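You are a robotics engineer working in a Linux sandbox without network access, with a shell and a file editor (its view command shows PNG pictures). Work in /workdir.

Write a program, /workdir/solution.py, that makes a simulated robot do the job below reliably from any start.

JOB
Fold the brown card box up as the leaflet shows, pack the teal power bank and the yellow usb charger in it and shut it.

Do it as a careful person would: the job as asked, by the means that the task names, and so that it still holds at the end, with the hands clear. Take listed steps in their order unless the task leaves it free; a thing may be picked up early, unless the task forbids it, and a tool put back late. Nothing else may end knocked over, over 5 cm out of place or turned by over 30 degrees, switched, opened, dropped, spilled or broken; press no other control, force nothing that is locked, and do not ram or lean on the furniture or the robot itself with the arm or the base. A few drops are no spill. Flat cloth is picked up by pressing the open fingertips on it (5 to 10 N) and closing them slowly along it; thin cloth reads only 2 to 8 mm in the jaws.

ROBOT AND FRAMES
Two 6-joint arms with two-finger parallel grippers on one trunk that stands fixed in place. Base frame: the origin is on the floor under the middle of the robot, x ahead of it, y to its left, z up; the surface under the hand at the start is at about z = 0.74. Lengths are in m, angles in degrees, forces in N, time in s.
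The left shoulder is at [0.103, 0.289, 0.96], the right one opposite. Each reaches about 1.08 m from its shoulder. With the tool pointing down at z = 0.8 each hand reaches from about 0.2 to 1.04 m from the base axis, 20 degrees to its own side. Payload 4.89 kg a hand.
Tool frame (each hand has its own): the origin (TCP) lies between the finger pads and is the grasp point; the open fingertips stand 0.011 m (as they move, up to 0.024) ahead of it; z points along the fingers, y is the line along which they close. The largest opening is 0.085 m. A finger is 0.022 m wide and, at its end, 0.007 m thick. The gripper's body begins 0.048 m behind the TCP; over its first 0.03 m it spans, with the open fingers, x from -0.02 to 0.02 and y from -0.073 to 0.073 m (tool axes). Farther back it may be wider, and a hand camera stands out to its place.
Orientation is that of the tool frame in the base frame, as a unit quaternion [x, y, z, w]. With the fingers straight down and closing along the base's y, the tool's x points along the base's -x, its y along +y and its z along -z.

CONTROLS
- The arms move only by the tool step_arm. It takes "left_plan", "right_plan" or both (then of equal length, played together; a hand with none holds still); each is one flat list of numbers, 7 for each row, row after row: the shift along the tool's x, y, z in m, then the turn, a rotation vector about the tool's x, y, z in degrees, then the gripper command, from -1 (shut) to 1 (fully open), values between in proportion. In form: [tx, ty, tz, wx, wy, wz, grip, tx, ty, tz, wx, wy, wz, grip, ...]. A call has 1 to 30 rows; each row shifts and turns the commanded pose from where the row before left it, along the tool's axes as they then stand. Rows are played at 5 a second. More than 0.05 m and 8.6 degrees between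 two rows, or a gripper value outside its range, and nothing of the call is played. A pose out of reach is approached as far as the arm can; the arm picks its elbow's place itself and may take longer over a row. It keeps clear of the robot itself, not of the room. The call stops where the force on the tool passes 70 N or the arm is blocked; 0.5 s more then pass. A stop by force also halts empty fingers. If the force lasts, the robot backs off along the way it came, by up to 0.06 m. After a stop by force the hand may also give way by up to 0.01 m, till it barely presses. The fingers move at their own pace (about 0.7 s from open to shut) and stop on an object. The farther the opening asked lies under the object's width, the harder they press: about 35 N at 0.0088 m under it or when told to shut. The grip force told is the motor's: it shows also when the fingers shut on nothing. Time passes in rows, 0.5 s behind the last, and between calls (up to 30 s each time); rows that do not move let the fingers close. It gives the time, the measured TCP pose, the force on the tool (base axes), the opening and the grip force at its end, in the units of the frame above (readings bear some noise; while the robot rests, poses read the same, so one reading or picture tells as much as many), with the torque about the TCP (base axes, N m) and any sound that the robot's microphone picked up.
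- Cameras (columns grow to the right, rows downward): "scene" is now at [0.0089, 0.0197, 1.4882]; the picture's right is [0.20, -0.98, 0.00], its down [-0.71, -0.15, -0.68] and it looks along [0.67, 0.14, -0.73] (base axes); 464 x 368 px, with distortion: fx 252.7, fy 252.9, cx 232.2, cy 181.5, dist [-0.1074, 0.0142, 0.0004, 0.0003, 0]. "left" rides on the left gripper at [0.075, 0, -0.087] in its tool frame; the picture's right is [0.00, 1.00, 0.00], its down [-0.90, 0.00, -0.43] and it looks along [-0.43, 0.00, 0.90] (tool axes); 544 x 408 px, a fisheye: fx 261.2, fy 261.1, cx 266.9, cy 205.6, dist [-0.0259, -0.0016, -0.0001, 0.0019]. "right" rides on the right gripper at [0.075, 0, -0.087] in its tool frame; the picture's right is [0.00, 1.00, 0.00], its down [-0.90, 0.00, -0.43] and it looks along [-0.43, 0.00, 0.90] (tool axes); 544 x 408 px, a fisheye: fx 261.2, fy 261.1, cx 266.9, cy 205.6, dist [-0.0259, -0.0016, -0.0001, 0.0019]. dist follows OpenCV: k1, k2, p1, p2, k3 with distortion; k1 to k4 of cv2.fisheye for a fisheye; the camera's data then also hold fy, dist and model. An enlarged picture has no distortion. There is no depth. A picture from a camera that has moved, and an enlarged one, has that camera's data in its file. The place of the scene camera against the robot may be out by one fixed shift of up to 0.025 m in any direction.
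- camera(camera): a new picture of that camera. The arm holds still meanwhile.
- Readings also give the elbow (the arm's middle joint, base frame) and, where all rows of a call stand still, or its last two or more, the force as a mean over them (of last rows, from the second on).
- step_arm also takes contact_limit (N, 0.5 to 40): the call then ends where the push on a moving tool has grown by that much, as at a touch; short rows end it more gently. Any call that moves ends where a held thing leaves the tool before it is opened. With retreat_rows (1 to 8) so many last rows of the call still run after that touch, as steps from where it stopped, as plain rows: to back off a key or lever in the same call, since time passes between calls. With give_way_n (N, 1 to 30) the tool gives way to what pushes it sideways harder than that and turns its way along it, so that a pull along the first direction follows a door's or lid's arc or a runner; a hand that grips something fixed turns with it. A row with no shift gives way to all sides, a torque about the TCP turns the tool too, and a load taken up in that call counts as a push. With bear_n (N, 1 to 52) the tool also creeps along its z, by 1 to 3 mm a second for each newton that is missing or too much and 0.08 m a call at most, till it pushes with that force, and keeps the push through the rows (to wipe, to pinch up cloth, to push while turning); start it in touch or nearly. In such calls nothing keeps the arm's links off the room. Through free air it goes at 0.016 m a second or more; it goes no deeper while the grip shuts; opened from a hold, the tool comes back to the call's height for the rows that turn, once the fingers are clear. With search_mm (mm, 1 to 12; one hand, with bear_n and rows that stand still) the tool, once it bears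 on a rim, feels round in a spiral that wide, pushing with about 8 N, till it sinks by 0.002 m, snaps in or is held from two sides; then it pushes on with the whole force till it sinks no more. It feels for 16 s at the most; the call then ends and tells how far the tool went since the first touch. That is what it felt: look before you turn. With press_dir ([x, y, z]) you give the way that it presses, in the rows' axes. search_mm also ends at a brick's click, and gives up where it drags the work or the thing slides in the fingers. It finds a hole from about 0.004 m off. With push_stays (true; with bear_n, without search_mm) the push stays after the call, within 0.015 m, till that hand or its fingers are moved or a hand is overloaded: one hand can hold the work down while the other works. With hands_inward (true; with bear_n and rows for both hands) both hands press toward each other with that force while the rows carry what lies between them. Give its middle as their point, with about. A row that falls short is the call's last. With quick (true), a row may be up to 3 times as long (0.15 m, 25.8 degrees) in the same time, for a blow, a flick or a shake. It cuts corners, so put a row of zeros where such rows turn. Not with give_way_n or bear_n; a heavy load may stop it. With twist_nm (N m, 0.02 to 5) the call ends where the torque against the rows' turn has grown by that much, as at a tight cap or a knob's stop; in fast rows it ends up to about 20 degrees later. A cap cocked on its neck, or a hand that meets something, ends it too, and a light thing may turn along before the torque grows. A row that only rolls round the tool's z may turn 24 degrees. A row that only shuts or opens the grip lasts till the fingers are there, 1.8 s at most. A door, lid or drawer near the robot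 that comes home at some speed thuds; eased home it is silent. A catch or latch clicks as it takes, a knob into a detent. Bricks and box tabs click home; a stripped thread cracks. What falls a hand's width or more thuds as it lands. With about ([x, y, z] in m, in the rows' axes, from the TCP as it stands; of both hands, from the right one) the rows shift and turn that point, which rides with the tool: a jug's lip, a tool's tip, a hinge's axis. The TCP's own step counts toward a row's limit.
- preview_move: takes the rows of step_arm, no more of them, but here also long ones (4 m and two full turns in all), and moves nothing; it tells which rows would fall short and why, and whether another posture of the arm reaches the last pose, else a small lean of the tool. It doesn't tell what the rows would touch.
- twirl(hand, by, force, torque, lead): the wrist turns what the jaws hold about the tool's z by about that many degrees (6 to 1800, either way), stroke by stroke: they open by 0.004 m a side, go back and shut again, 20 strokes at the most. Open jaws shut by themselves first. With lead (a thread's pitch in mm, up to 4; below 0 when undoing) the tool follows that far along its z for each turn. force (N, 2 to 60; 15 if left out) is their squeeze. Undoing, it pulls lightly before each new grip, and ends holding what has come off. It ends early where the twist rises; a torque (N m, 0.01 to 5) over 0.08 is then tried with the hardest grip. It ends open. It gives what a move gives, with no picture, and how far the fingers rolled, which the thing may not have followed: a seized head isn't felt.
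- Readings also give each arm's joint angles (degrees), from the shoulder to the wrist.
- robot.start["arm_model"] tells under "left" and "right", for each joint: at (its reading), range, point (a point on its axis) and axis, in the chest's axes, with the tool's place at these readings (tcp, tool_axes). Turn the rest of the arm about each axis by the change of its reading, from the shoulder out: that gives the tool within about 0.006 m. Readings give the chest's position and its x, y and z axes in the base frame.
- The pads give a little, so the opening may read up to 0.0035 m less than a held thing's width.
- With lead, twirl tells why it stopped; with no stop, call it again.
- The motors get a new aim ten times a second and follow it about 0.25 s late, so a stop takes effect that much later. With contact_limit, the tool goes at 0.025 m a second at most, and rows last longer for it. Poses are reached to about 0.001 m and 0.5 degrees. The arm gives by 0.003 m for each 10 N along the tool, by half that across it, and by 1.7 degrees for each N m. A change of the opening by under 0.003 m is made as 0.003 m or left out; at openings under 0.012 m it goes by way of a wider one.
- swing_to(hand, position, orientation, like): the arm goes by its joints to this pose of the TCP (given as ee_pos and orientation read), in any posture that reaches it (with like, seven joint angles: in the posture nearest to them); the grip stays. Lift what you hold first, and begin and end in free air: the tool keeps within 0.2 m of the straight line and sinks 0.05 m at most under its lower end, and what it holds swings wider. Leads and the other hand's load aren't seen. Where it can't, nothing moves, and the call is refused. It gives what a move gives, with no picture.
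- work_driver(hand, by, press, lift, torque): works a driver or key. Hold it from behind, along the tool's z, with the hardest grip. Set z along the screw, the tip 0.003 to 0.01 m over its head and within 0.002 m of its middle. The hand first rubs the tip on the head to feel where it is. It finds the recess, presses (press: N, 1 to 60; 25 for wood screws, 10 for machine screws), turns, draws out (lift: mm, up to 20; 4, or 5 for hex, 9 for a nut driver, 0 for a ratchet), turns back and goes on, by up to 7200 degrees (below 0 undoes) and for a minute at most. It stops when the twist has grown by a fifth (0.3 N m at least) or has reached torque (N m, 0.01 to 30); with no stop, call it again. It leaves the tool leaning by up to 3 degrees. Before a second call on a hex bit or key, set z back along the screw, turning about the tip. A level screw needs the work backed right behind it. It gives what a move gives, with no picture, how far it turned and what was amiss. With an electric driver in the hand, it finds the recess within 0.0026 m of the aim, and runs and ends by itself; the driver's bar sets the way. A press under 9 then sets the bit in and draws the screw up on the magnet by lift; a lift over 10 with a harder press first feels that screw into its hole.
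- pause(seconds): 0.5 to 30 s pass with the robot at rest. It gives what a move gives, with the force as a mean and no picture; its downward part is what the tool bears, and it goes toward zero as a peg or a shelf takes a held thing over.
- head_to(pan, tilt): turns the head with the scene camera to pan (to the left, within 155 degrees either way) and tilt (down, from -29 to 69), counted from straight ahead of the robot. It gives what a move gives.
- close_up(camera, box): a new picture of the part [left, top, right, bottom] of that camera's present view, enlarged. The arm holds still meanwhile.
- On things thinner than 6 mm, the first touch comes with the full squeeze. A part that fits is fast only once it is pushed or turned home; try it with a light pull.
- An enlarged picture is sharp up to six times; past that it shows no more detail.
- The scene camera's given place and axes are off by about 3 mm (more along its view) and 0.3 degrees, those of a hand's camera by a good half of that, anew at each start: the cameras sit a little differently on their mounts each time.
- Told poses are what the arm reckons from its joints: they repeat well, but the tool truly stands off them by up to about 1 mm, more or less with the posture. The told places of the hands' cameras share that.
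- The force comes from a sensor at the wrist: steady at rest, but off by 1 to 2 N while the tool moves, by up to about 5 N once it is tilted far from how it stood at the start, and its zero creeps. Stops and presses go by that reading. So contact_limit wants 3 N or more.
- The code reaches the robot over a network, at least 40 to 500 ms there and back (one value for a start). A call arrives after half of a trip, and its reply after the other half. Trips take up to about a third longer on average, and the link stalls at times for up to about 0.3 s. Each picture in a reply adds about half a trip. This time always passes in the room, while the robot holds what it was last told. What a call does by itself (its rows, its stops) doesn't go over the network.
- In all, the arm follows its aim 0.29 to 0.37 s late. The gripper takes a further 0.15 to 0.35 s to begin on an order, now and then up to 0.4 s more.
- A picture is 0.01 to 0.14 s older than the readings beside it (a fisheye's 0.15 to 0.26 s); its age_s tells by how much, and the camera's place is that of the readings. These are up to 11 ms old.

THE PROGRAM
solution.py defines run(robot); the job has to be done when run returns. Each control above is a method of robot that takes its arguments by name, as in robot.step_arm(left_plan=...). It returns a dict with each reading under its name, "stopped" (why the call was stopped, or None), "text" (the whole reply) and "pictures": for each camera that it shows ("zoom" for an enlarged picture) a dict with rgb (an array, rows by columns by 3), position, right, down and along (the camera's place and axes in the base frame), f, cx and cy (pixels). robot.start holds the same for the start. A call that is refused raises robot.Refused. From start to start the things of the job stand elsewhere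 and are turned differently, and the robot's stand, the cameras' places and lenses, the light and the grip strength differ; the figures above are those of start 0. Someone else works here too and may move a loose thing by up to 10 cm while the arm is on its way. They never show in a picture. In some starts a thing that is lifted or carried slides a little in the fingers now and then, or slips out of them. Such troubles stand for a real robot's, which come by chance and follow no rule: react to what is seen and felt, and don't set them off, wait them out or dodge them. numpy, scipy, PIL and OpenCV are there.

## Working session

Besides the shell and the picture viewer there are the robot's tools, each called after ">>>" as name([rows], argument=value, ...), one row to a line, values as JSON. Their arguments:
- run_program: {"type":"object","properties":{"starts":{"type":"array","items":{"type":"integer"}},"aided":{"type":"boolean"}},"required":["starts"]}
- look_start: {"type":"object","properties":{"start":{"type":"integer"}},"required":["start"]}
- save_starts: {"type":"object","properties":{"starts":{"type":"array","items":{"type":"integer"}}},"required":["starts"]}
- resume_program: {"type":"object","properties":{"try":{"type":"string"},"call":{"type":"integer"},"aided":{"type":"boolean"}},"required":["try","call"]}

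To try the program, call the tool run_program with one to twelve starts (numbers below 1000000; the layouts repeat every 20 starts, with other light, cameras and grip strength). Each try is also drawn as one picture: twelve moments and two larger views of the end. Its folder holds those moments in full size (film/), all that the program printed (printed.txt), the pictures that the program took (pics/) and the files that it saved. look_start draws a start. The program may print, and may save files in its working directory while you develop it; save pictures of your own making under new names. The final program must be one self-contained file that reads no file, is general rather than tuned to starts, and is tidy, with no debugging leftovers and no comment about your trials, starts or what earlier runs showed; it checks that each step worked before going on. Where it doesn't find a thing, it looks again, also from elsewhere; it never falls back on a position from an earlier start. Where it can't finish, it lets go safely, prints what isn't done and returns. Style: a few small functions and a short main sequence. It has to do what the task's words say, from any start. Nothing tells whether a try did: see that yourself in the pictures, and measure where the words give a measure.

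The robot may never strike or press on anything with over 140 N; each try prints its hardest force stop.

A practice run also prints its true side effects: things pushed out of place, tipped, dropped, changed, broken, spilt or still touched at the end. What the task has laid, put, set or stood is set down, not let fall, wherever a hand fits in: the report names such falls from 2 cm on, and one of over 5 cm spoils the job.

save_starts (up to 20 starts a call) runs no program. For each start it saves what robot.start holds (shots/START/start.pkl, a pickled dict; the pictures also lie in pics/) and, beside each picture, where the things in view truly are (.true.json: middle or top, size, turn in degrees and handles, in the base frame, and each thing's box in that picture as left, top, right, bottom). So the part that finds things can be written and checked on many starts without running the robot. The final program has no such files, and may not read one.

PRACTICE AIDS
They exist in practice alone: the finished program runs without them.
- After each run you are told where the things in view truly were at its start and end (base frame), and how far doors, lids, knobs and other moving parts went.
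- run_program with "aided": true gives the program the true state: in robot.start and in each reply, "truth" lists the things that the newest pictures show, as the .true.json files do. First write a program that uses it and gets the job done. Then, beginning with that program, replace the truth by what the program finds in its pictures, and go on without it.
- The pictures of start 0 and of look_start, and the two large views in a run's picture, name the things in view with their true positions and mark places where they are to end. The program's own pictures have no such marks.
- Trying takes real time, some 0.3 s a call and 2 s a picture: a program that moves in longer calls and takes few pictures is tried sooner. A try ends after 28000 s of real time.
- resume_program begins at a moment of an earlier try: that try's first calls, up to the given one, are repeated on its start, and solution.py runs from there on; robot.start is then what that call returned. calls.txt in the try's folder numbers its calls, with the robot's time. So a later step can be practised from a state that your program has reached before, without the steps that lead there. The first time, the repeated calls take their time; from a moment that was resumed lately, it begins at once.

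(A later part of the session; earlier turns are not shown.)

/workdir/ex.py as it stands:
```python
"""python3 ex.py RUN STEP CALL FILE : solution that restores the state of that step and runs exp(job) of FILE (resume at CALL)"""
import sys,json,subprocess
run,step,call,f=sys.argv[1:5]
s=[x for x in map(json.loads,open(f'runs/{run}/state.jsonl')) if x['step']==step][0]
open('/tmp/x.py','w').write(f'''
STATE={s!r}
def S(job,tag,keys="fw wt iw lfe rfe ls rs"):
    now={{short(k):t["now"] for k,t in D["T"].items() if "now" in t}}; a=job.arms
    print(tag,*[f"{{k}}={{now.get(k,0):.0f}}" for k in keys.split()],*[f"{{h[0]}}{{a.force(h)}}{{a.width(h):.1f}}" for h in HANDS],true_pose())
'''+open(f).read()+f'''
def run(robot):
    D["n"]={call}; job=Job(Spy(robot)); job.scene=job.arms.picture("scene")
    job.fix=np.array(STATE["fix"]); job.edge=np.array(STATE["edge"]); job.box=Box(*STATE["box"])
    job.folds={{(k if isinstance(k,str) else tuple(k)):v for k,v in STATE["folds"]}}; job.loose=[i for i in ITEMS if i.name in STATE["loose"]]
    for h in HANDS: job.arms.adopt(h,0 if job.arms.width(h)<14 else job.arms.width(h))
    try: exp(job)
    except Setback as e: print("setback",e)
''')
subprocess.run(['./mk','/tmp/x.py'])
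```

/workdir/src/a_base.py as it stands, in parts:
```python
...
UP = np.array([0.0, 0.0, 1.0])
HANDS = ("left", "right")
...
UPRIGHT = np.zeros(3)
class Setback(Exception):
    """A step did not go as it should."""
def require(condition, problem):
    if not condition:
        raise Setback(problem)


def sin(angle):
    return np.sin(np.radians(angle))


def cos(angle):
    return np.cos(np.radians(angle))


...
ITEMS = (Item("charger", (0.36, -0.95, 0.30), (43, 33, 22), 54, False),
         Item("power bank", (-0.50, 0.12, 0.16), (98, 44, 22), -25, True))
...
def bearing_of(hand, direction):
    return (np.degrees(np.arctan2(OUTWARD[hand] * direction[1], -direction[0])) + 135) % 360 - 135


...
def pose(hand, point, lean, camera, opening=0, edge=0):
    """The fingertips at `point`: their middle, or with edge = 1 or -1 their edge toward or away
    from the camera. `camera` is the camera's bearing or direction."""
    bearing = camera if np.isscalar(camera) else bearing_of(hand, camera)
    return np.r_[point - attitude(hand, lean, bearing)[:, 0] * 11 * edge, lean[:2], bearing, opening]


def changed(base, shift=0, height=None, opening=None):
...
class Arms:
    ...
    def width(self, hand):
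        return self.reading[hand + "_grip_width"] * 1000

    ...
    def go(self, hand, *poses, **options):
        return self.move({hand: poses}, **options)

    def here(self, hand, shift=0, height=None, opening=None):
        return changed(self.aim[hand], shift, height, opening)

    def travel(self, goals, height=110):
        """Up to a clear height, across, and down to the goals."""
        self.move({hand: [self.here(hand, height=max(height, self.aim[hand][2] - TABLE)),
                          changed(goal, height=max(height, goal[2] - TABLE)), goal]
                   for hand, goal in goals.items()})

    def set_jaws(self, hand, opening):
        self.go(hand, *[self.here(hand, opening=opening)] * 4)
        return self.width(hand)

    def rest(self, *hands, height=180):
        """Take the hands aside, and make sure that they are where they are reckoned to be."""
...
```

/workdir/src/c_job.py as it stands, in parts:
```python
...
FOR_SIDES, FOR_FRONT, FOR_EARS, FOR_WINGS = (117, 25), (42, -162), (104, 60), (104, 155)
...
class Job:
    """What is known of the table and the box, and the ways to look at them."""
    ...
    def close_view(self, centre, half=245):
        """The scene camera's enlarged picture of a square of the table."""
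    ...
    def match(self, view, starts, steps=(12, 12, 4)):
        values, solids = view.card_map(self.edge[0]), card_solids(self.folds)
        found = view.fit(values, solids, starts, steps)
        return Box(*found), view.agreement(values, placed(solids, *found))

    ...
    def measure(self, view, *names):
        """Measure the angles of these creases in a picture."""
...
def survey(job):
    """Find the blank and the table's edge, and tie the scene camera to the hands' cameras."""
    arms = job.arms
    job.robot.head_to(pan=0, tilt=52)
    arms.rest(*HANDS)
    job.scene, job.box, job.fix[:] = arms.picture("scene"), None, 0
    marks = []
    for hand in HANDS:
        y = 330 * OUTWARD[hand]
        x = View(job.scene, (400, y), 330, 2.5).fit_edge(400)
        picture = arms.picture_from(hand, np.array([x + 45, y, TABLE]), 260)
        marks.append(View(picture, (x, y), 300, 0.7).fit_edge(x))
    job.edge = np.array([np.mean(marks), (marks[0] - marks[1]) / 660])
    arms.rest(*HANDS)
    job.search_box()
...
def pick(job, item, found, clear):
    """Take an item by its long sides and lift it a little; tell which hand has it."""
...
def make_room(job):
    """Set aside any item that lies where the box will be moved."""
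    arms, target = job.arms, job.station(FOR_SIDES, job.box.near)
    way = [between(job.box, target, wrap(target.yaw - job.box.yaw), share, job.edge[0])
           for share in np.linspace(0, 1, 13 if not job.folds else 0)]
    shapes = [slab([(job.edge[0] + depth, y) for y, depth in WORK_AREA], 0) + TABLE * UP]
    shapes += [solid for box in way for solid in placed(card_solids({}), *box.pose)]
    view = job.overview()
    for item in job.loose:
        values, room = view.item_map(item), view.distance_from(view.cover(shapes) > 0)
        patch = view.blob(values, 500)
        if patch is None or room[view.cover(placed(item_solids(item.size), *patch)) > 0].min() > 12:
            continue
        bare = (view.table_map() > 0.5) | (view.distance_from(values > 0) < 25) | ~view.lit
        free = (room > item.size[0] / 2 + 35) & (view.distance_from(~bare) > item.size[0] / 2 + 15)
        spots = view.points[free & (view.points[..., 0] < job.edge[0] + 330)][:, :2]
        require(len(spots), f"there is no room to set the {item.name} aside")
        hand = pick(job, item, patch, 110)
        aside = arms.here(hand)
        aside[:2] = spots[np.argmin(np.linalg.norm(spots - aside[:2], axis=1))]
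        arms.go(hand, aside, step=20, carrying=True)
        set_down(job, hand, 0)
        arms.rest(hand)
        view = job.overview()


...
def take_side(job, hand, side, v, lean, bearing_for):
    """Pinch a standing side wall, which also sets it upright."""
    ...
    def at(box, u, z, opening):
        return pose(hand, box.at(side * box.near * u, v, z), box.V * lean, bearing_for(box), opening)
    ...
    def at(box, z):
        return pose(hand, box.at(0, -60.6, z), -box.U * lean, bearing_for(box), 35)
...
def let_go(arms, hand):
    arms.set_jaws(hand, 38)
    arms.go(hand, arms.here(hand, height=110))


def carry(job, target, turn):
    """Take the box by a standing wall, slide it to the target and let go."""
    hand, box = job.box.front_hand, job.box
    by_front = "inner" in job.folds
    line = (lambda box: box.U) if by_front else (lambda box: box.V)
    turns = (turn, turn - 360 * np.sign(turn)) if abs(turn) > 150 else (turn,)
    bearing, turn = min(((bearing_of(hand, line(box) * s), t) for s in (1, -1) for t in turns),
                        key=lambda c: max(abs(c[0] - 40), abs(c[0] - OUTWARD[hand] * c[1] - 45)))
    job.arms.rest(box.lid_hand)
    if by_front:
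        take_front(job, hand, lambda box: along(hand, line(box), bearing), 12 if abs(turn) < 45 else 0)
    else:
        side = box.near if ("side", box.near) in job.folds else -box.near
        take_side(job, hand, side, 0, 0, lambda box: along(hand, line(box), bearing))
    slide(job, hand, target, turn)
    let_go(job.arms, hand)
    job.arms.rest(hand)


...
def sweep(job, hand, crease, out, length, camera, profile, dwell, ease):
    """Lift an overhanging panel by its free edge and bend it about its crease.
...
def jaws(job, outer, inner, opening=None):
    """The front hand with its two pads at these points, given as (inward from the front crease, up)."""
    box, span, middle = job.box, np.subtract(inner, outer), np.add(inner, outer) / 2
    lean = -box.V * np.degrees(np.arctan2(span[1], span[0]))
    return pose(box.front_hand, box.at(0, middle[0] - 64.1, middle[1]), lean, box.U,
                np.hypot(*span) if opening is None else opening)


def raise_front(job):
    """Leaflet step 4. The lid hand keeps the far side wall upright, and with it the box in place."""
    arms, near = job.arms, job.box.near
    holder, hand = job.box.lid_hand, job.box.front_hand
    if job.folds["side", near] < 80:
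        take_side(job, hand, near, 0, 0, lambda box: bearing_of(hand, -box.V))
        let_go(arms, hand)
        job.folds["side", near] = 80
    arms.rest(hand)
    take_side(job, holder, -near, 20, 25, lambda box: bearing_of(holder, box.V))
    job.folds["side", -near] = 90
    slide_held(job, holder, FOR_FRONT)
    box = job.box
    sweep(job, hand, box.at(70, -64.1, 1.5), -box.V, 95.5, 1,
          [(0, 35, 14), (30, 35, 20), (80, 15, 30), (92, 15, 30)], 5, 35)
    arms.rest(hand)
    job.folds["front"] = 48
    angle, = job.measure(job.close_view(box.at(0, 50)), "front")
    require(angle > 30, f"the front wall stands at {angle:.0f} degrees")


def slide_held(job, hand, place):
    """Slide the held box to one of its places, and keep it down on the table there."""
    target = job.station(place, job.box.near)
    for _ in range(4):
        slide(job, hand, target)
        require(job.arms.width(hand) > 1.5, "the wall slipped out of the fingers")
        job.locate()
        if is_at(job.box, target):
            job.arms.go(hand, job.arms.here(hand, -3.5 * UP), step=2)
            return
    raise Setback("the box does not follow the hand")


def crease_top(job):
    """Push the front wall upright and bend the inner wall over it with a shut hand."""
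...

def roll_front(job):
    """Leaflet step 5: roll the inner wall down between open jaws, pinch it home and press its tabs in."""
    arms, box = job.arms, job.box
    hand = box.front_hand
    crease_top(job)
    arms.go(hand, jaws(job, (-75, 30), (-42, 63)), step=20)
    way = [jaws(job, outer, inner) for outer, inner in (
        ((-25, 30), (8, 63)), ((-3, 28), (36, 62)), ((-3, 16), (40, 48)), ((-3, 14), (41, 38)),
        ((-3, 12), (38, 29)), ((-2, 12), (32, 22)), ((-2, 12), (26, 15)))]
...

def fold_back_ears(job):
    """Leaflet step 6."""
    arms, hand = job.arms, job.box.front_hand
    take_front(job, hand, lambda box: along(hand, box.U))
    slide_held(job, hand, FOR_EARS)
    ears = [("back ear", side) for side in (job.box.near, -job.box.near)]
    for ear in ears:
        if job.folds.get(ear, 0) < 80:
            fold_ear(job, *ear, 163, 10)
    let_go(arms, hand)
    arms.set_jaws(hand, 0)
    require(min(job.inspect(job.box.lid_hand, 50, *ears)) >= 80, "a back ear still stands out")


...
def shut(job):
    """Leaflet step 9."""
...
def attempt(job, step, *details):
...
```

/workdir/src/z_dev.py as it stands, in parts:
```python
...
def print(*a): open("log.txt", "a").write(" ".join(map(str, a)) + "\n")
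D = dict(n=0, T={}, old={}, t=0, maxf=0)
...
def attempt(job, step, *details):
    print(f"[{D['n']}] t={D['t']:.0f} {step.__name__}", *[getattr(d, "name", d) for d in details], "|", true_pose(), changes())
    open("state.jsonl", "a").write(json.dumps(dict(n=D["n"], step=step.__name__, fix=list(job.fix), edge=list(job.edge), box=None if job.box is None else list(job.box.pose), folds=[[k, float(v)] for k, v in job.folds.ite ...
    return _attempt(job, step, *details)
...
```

>>> resume_program(try="034_start18", call=167, aided=true)

```text
start 18: the program ran to its end; ended at 410 s after 13 calls; force stops 0; side effects: set box right side is still touched; picture: runs/035_start18/film.png
truly, at the start (base frame, m): brown card box middle [0.438, -0.057, 0.741], turned -97.0 degrees; teal power bank middle [0.519, 0.305, 0.751], turned 136.0 degrees; brown card box inside top [0.44, -0.057, 0.743], turned -97.0 degrees; yellow usb charger middle [0.637, -0.293, 0.751], turned -25.0 degrees; brown card box right back ear middle [0.51, -0.185, 0.741], turned to 0.0 degrees (shut 90.0, open 0.0); brown card box right lid wing middle [0.595, -0.184, 0.741], turned to 0.0 degrees (shut 90.0, open 0.0); brown card box right side middle [0.424, -0.175, 0.741], turned to 0.0 degrees (shut 90.0, open 0.0); brown card box back wall middle [0.524, -0.067, 0.741], turned to -0.0 degrees (shut 90.0, open 0.0); brown card box lid middle [0.605, -0.076, 0.741], turned to -0.0 degrees (shut 90.0, open 0.0); brown card box left back ear middle [0.537, 0.052, 0.741], turned to 0.0 degrees (shut 90.0, open 0.0); brown card box left lid wing middle [0.62, 0.032, 0.741], turned to 0.0 degrees (shut 90.0, open 0.0); brown card box right front ear middle [0.336,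 -0.165, 0.741], turned to -0.0 degrees (shut 90.0, open 0.0); brown card box lid flap middle [0.682, -0.085, 0.741], turned to 0.0 degrees (shut 90.0, open 0.0); brown card box left side middle [0.451, 0.062, 0.741], turned to 0.0 degrees (shut 90.0, open 0.0); brown card box front wall middle [0.352, -0.047, 0.741], turned to -0.0 degrees (shut 90.0, open 0.0); brown card box wall top middle [0.326, -0.044, 0.741], turned to -0.0 degrees (shut 90.0, open 0.0)
truly, at the end (base frame, m): brown card box middle [0.368, 0.163, 0.742], turned 0.0 degrees; teal power bank middle [0.654, 0.369, 0.751], turned 139.0 degrees; brown card box inside top [0.368, 0.164, 0.743], turned 0.0 degrees; yellow usb charger middle [0.637, -0.293, 0.751], turned -25.0 degrees; brown card box right side middle [0.465, 0.163, 0.764], turned to 90.1 degrees (shut 90.0, open 0.0); brown card box wall top middle [0.368, 0.102, 0.787], turned to 81.3 degrees (shut 90.0, open 0.0); brown card box right back ear middle [0.465, 0.249, 0.764], turned to 0.0 degrees (shut 90.0, open 0.0); brown card box inner wall middle [0.368, 0.105, 0.765], turned to 97.7 degrees (shut 90.0, open 0.0); brown card box front wall middle [0.368, 0.098, 0.764], turned to 89.4 degrees (shut 90.0, open 0.0); brown card box right front ear middle [0.436, 0.102, 0.764], turned to 89.6 degrees (shut 90.0, open 0.0); brown card box left front ear middle [0.3, 0.102, 0.764], turned to 89.6 degrees (shut 90.0, open 0.0); brown card box back wall middle [0.368, 0.249, 0.742], turned to -0.0 degrees (shut 90.0, open 0.0); brown card box left side middle [0.271, 0.163, 0.764], turned to 89.2 degrees (shut 90.0, open 0.0); brown card box right lid wing middle [0.477, 0.334, 0.742], turned to 0.4 degrees (shut 90.0, open 0.0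); brown card box lid middle [0.368, 0.331, 0.742], turned to -0.0 degrees (shut 90.0, open 0.0); brown card box left back ear middle [0.271, 0.249, 0.764], turned to 0.0 degrees (shut 90.0, open 0.0)
truly, parts that move: brown card box right back ear turns from 90 (shut) to 0 (open) degrees: 0 at the start, 0 to 0 on the way, 0 at the end; brown card box right lid wing turns from 90 (shut) to 0 (open) degrees: 0 at the start, 0 to 0.4 on the way, 0.4 at the end; brown card box right side turns from 90 (shut) to 0 (open) degrees: 0 at the start, 0 to 131.9 on the way, 90.1 at the end; brown card box back wall turns from 90 (shut) to 0 (open) degrees: -0 at the start, -0.1 to 0.1 on the way, -0 at the end; brown card box lid turns from 90 (shut) to 0 (open) degrees: -0 at the start, -0 to 0.1 on the way, -0 at the end; brown card box left back ear turns from 90 (shut) to 0 (open) degrees: 0 at the start, 0 to 0.2 on the way, 0 at the end; brown card box left lid wing turns from 90 (shut) to 0 (open) degrees: 0 at the start, 0 to 0.1 on the way, 0.1 at the end; brown card box right front ear turns from 90 (shut) to 0 (open) degrees: -0 at the start, -0 to 147.4 on the way, 89.6 at the end
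```

```bash
cd /workdir && ./lg 1
```

```text
=== 035_start18
start fw=90 wt=68 iw=112 lfe=90 rfe=90 ls=89 rs=90 l[-0.9 -2.5  6.7]2.9 r[1.6 3.2 0.4]9.1 [368. 162.   0.]
down 2.5 z=775.1 fw=90 wt=69 iw=111 lfe=90 rfe=90 ls=89 rs=90 l[-1.7 -1.5  7.6]2.9 r[0.1 2.  6. ]9.1 [368. 162.   0.]
down 5.0 z=775.1 fw=90 wt=69 iw=111 lfe=90 rfe=90 ls=89 rs=90 l[-1.2 -1.6  6. ]2.9 r[-0.6  0.6 12.1]9.1 [368. 162.   0.]
down 7.5 z=775.1 fw=90 wt=69 iw=111 lfe=90 rfe=90 ls=89 rs=90 l[ 0.2 -1.9  4.2]2.9 r[-1.9 -0.8 17.3]9.1 [368. 162.   0.]
down 10.0 z=775.0 fw=90 wt=70 iw=110 lfe=90 rfe=90 ls=89 rs=90 l[-0.6 -1.3  5.5]2.9 r[-3.  -2.2 24.5]9.1 [368. 162.   0.]
down 12.5 z=774.8 fw=90 wt=71 iw=109 lfe=90 rfe=90 ls=89 rs=90 l[ 0.1 -1.6  4.5]2.9 r[-4.  -3.2 28.9]9.1 [368. 162.   0.]
   [175] force 4 35
down 15.0 z=774.2 fw=90 wt=78 iw=102 lfe=90 rfe=90 ls=89 rs=90 l[ 0.4 -1.3  3.9]2.9 r[-5.2 -1.3 34.1]9.1 [368. 162.   0.]
   [176] heard: click, click
   [176] force 3 39
down 17.5 z=774.0 fw=90 wt=80 iw=100 lfe=90 rfe=90 ls=89 rs=90 l[ 0.6 -0.4  3.4]2.9 r[-5.6 -2.4 38.4]9.1 [368. 162.   0.]
   [177] force 3 41
down 20.0 z=772.2 fw=90 wt=81 iw=99 lfe=90 rfe=90 ls=89 rs=90 l[ 1.4 -0.9  2.8]2.9 r[-5.9 -3.4 40.2]9.1 [368. 162.   0.]
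up fw=90 wt=82 iw=99 lfe=90 rfe=90 ls=89 rs=90 l[-0.6 -3.3  6.5]3.2 r[ 1.2  4.2 -1.2]9.1 [368. 162.   0.]
open fw=89 wt=81 iw=98 lfe=90 rfe=90 ls=89 rs=90 l[-1.  -0.4  7.5]2.9 r[0.1 0.4 0. ]25.3 [368. 163.   0.]
away fw=89 wt=81 iw=98 lfe=90 rfe=90 ls=89 rs=90 l[-0.8  0.2  8.4]2.9 r[ 0.2  0.1 -0.5]25.3 [368. 163.   0.]
```

```bash
cd /workdir; ./fl 034_start14 190 208 "fw wt iw" LR; grep -a "\[204\]" runs/034_start14/log.txt
```

```text
190 step [ 369. -200. -180.] fw=46 wt=50 iw=62 [369.1 -76.3 802.4][-0.5 0. -0.7]47.3 [ 451.2 -410.2 943.9][-0.2 0. 0.5]0.0
191 step [ 369. -200. -180.] fw=46 wt=50 iw=62 [ 369.3 -102.7 801.3][-0.2 -0.1 -0.9]53.2 [ 451.2 -410.2 944. ][-0.1 -0.2 0.4]0.0
192 step [ 369. -200. -180.] fw=48 wt=50 iw=64 [ 369.3 -106.7 792.6][-1.7 -0.3 8. ]54.2 [ 451.1 -410.2 944. ][0.1 0.3 0.3]0.0
193 step [ 369. -200. 180.] fw=47 wt=55 iw=70 [ 369.5 -108.5 791.6][-0.1 3. 14.6]51.4 [ 451. -410.1 944.1][-0.2 -0.2 0.2]0.0
194 step [ 369. -200. 180.] fw=47 wt=55 iw=70 [ 369.8 -110.7 795.6][-6.6 1.1 32. ]47.9 [ 450.8 -410.4 944.5][-0.2 0.1 0.6]0.0
195 step [ 369. -200. 180.] fw=46 wt=54 iw=71 [ 369.7 -112.8 800.6][-5.4 -4.4 43. ]40.3 [ 450.8 -410.4 944.5][-0.2 0.2 0.4]0.0
196 step [ 370. -197. -180.] fw=45 wt=50 iw=75 [ 370.8 -116.1 807.9][-0.5 0.3 2. ]28.7 [ 451.2 -410.8 944.1][ 0.3 -0.1 0.2]0.0
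197 step [ 370. -196. -180.] fw=43 wt=50 iw=75 [ 370.9 -114.9 806.8][-4.4 -2.6 66.2]31.5 [ 450.5 -410.3 944.7][0.2 0. 0.3]0.0
198 step [ 372. -193. -178.] fw=33 wt=42 iw=85 [ 369.4 -111.3 787.7][-1.1 0.5 6. ]31.8 [ 451.1 -410.4 944. ][-0.7 1.1 0.4]0.3
199 step [ 372. -193. -178.] fw=33 wt=28 iw=99 [ 369.4 -114.9 781.7][ 1.2 1.2 23.3]33.3 [ 450.7 -410.1 944.6][-0.3 -0.1 0.4]0.3
200 step [ 372. -193. -178.] fw=33 wt=28 iw=101 [ 369.5 -114.6 782.1][ 0.5 8.6 23.8]33.9 [ 450.7 -410. 944.7][0. 0. 0.2]0.3
201 step [ 372. -193. -178.] fw=33 wt=28 iw=101 [ 369.1 -113.5 783.2][ 1.6 7.3 22.9]33.9 [ 450.6 -410. 944.7][-0.6 -0.3 0.4]0.3
202 step [ 372. -193. -178.] fw=32 wt=76 iw=104 [ 367.6 -113.5 773. ][-0.1 -2. 3.8]0.0 [ 450.9 -409.9 944.2][-0.4 1.4 0.1]0.3
203 step [ 373. -193. -179.] fw=32 wt=71 iw=104 [368.2 -87.2 769. ][ 1.1 -3.7 11.2]0.0 [ 450.8 -409.9 944.1][-1. 1.1 -0.2]0.3
204 step [ 373. -194. -179.] fw=32 wt=64 iw=88 [366.2 -81.8 768.4][-1.4 0.8 1.1]0.0 [ 451.3 -410.4 944.6][ 0.5 -1.1 0.7]0.3
205 step [ 373. -193. -179.] fw=40 wt=49 iw=62 [367. -59.4 779.2][-1.2 -1. -0.6]0.0 [ 450.9 -410.1 944.4][-0.4 0.4 -0.1]0.3
206 step [ 374. -208. -179.] fw=40 wt=49 iw=62 [367.1 -59.5 779.2][-1.2 -0.9 -0.4]0.0 [ 450.8 -410. 969. ][-0.1 0.2 -0.4]0.3
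207 step [ 374. -208. -179.] fw=40 wt=49 iw=62 [448.5 412.1 938.6][-0.2 0. 0.1]0.0 [ 451. -410. 969.][ 0. -0.4 -0.4]0.3
208 step [ 374. -194. -179.] fw=40 wt=49 iw=62 [448.7 412.1 938.2][-0.2 -0.1 0.4]0.0 [ 451.1 -410.2 945. ][-0.1 0. 0.1]0.3
   [204] the left forearm leant on something, up to 28 N stopped in row 12 (left hand): the arm was blocked (forearm on something outside); the commanded pose is now the measured one
```

View /workdir/runs/034_start14/film.png

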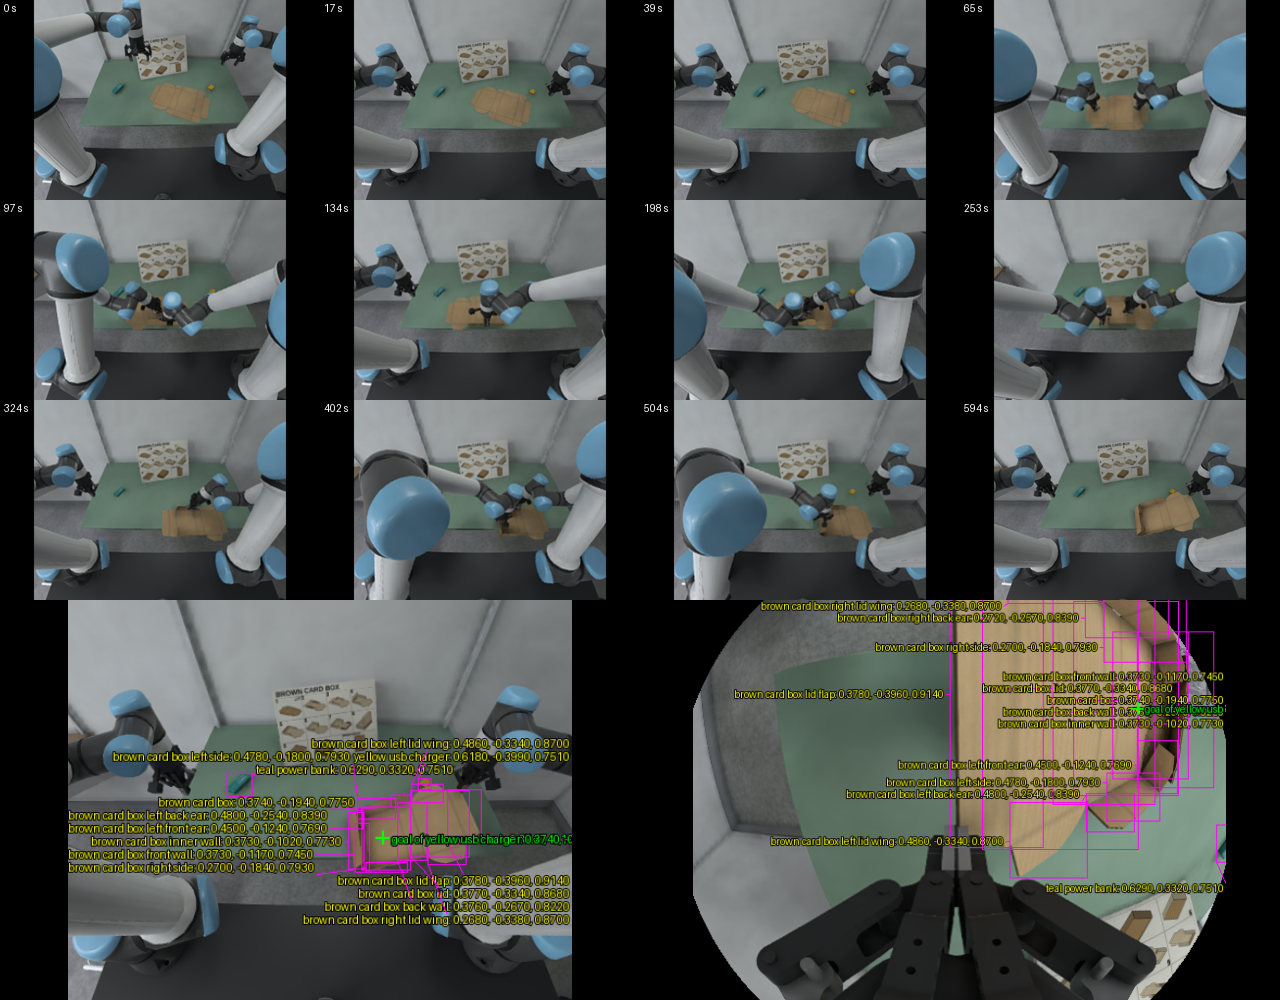

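```bash
cd /workdir && python3 - <<'E'
p='src/c_job.py'; s=open(p).read()
a=s.index('def raise_front(job)'); b=s.index('def slide_held(')
s=s[:a]+'''def hold_far_side(job):
    """The lid hand keeps the far side wall upright, and with it the box in place."""
    hand, far = job.box.lid_hand, -job.box.near
    if job.arms.width(hand) < 1:
        take_side(job, hand, far, 20, 25, lambda box: bearing_of(hand, box.V))
        job.folds["side", far] = 88
        slide_held(job, hand, FOR_FRONT)


def raise_front(job):
    """Leaflet step 4."""
    arms, near, hand = job.arms, job.box.near, job.box.front_hand
    if job.folds["side", near] < 80:
        take_side(job, hand, near, 0, 0, lambda box: bearing_of(hand, -box.V))
        let_go(arms, hand)
        job.folds["side", near] = 80
    arms.rest(hand)
    hold_far_side(job)
    box = job.box
    sweep(job, hand, box.at(70, -64.1, 1.5), -box.V, 95.5, 1,
          [(0, 35, 14), (30, 35, 20), (80, 15, 30), (92, 15, 30)], 5, 35)
    arms.rest(hand)
    job.folds["front"] = 48
    angle, = job.measure(job.close_view(box.at(0, 50)), "front")
    require(angle > 30, f"the front wall stands at {angle:.0f} degrees")


'''+s[b:]
a=s.index('def roll_front(job)'); b=s.index('def fold_back_ears(')
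s=s[:a]+'''def pinch_home(job):
    """Pinch the inner wall against the front wall, rocking the jaws to lift its tabs over the floor."""
    arms, hand = job.arms, job.box.front_hand

    def pinch(lean, gap, opening):
        require(gap > 6, "the front wall is not between the fingers")
        return jaws(job, (-2, 12), (gap * cos(lean) - 2, 12 + gap * sin(lean)), opening)
    for _ in range(4):
        gap = min(arms.width(hand), 24)
        arms.go(hand, *[pinch(-10, gap + 4, gap + 4)] * 2, *[pinch(-10, gap, 0)] * 4, turn=4)
        for lean in (-5, -1):
            arms.go(hand, *[pinch(lean, arms.width(hand) - 1, 0)] * 2, turn=2)
        if arms.width(hand) < 11:
            return
    raise Setback("the inner wall does not come down")


def press_tabs(job):
    """Drag the pinched inner wall down into its slots, then press on the wall's top."""
    arms, box, hand = job.arms, job.box, job.box.front_hand
    pinched = arms.aim[hand]
    arms.go(hand, *[changed(pinched, -20 * UP)] * 4, step=2.5)
    arms.go(hand, changed(pinched, -2 * UP), step=4)
    arms.set_jaws(hand, 25)
    arms.go(hand, arms.here(hand, height=62))
    arms.go(hand, *[pose(hand, box.at(0, -60.6, 60), UPRIGHT, box.U)] * 3, arms.here(hand, height=53, opening=0))
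    arms.go(hand, pose(hand, box.at(0, -60.6, 37.5), UPRIGHT, box.U), step=2.5)
    arms.go(hand, arms.here(hand, height=70))


def roll_front(job):
    """Leaflet step 5: roll the inner wall down between open jaws, and click its tabs home."""
    arms, hand, clicks = job.arms, job.box.front_hand, job.arms.clicks
    hold_far_side(job)
    if "top" not in job.folds:
        crease_top(job)
    job.folds.update({"front": 52, "top": 50, "inner": 55})
    arms.travel({hand: jaws(job, (-75, 30), (-42, 63))}, 80)
    for outer, inner in (((-25, 30), (8, 63)), ((-3, 28), (36, 62)), ((-3, 16), (40, 48)), ((-3, 14), (41, 38)),
                         ((-3, 12), (38, 29)), ((-2, 12), (32, 22)), ((-2, 12), (26, 15))):
        arms.go(hand, *[jaws(job, outer, inner)] * 2, step=4, turn=4)
    pinch_home(job)
    press_tabs(job)
    require(arms.clicks > clicks, "the tabs did not click home")
    job.folds.update({"front": 90, "top": 85, "inner": 95})
    job.folds.update({(name, side): 90 for name in ("side", "front ear") for side in (1, -1)})
    let_go(arms, job.box.lid_hand)


'''+s[b:]
s=s.replace('''by_front = "inner" in job.folds''','''by_front = job.folds.get("front") == 90''')
a=s.index('def run(robot)')
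s=s[:a]+'''def fold_box(job):
    side = job.box.near
    for step, *details in ((fold_side, side), (fold_side, -side), (fold_front_ears,), (raise_front,), (roll_front,),
                           (fold_back_ears,), (fold_wing, -side), (fold_wing, side), (fold_flap,), (raise_back,)):
        if step is not roll_front:
            attempt(job, make_room)
        attempt(job, step, *details)


def run(robot):
    job = Job(robot)
    try:
        attempt(job, survey)
        fold_box(job)
        for item in ITEMS:
            attempt(job, pack, item)
        attempt(job, shut)
        print("The box is folded, packed and shut.")
    except Setback as problem:
        print(f"The box is not finished: {problem}.")
'''
s=s.replace('''        hand = pick(job, item, patch, 110)
''','''        arms.rest(*HANDS)
        hand = pick(job, item, patch, 110)
''')
open(p,'w').write(s)
p='src/z_dev.py'; s=open(p).read()
s=s.replace('''    print(f"[{D['n']}] t={D['t']:.0f} {step.__name__}"''','''    if step.__name__ != "make_room": print(f"[{D['n']}] t={D['t']:.0f} {step.__name__}"''')
open(p,'w').write(s)
E
cat > lg <<'E'
#!/bin/bash
# ./lg N -> only the unusual lines of the last N runs' logs, and the end state
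for r in $(ls runs | tail -$1); do echo "=== $r"; python3 - runs/$r <<'P'
import sys,re
step=""; meas=[]
for l in open(sys.argv[1]+"/log.txt",errors="ignore"):
    l=re.sub(r'out of reach, approached as far as the arm can|; the commanded pose.*','',l.rstrip())
    m=re.match(r'\[(\d+)\] t=\d+ (\w+)',l)
    if m and m.group(2)!="end": step=m.group(2); continue
    if " measured " in l: meas+=[v[:-2] for v in re.findall(r', (-?[\d.]+)\)(?!,)',l)]; continue
    if re.match(r'   \[\d+\] ([a-z]+=-?\d+ ?)+$',l) or re.search(r'in hand|picked|force on the tool changed|dragged|set True|heard: click, click$',l): continue
    if "locate err" in l and step=="survey" and " end " not in l: continue
    if re.search(r'\] force (\d+) (\d+)',l) and step=="roll_front" and max(map(int,l.split()[-2:]))<50: continue
    print(step[:10],l.strip()[:190])
print("measured",*meas)
t=open(sys.argv[1]+"/full.txt").read().strip().split("\n")[-1]; print("final",*re.findall(r'[a-z]+=-?\d+',t))
P
done
E
./mk
```

```text
(no output)
```

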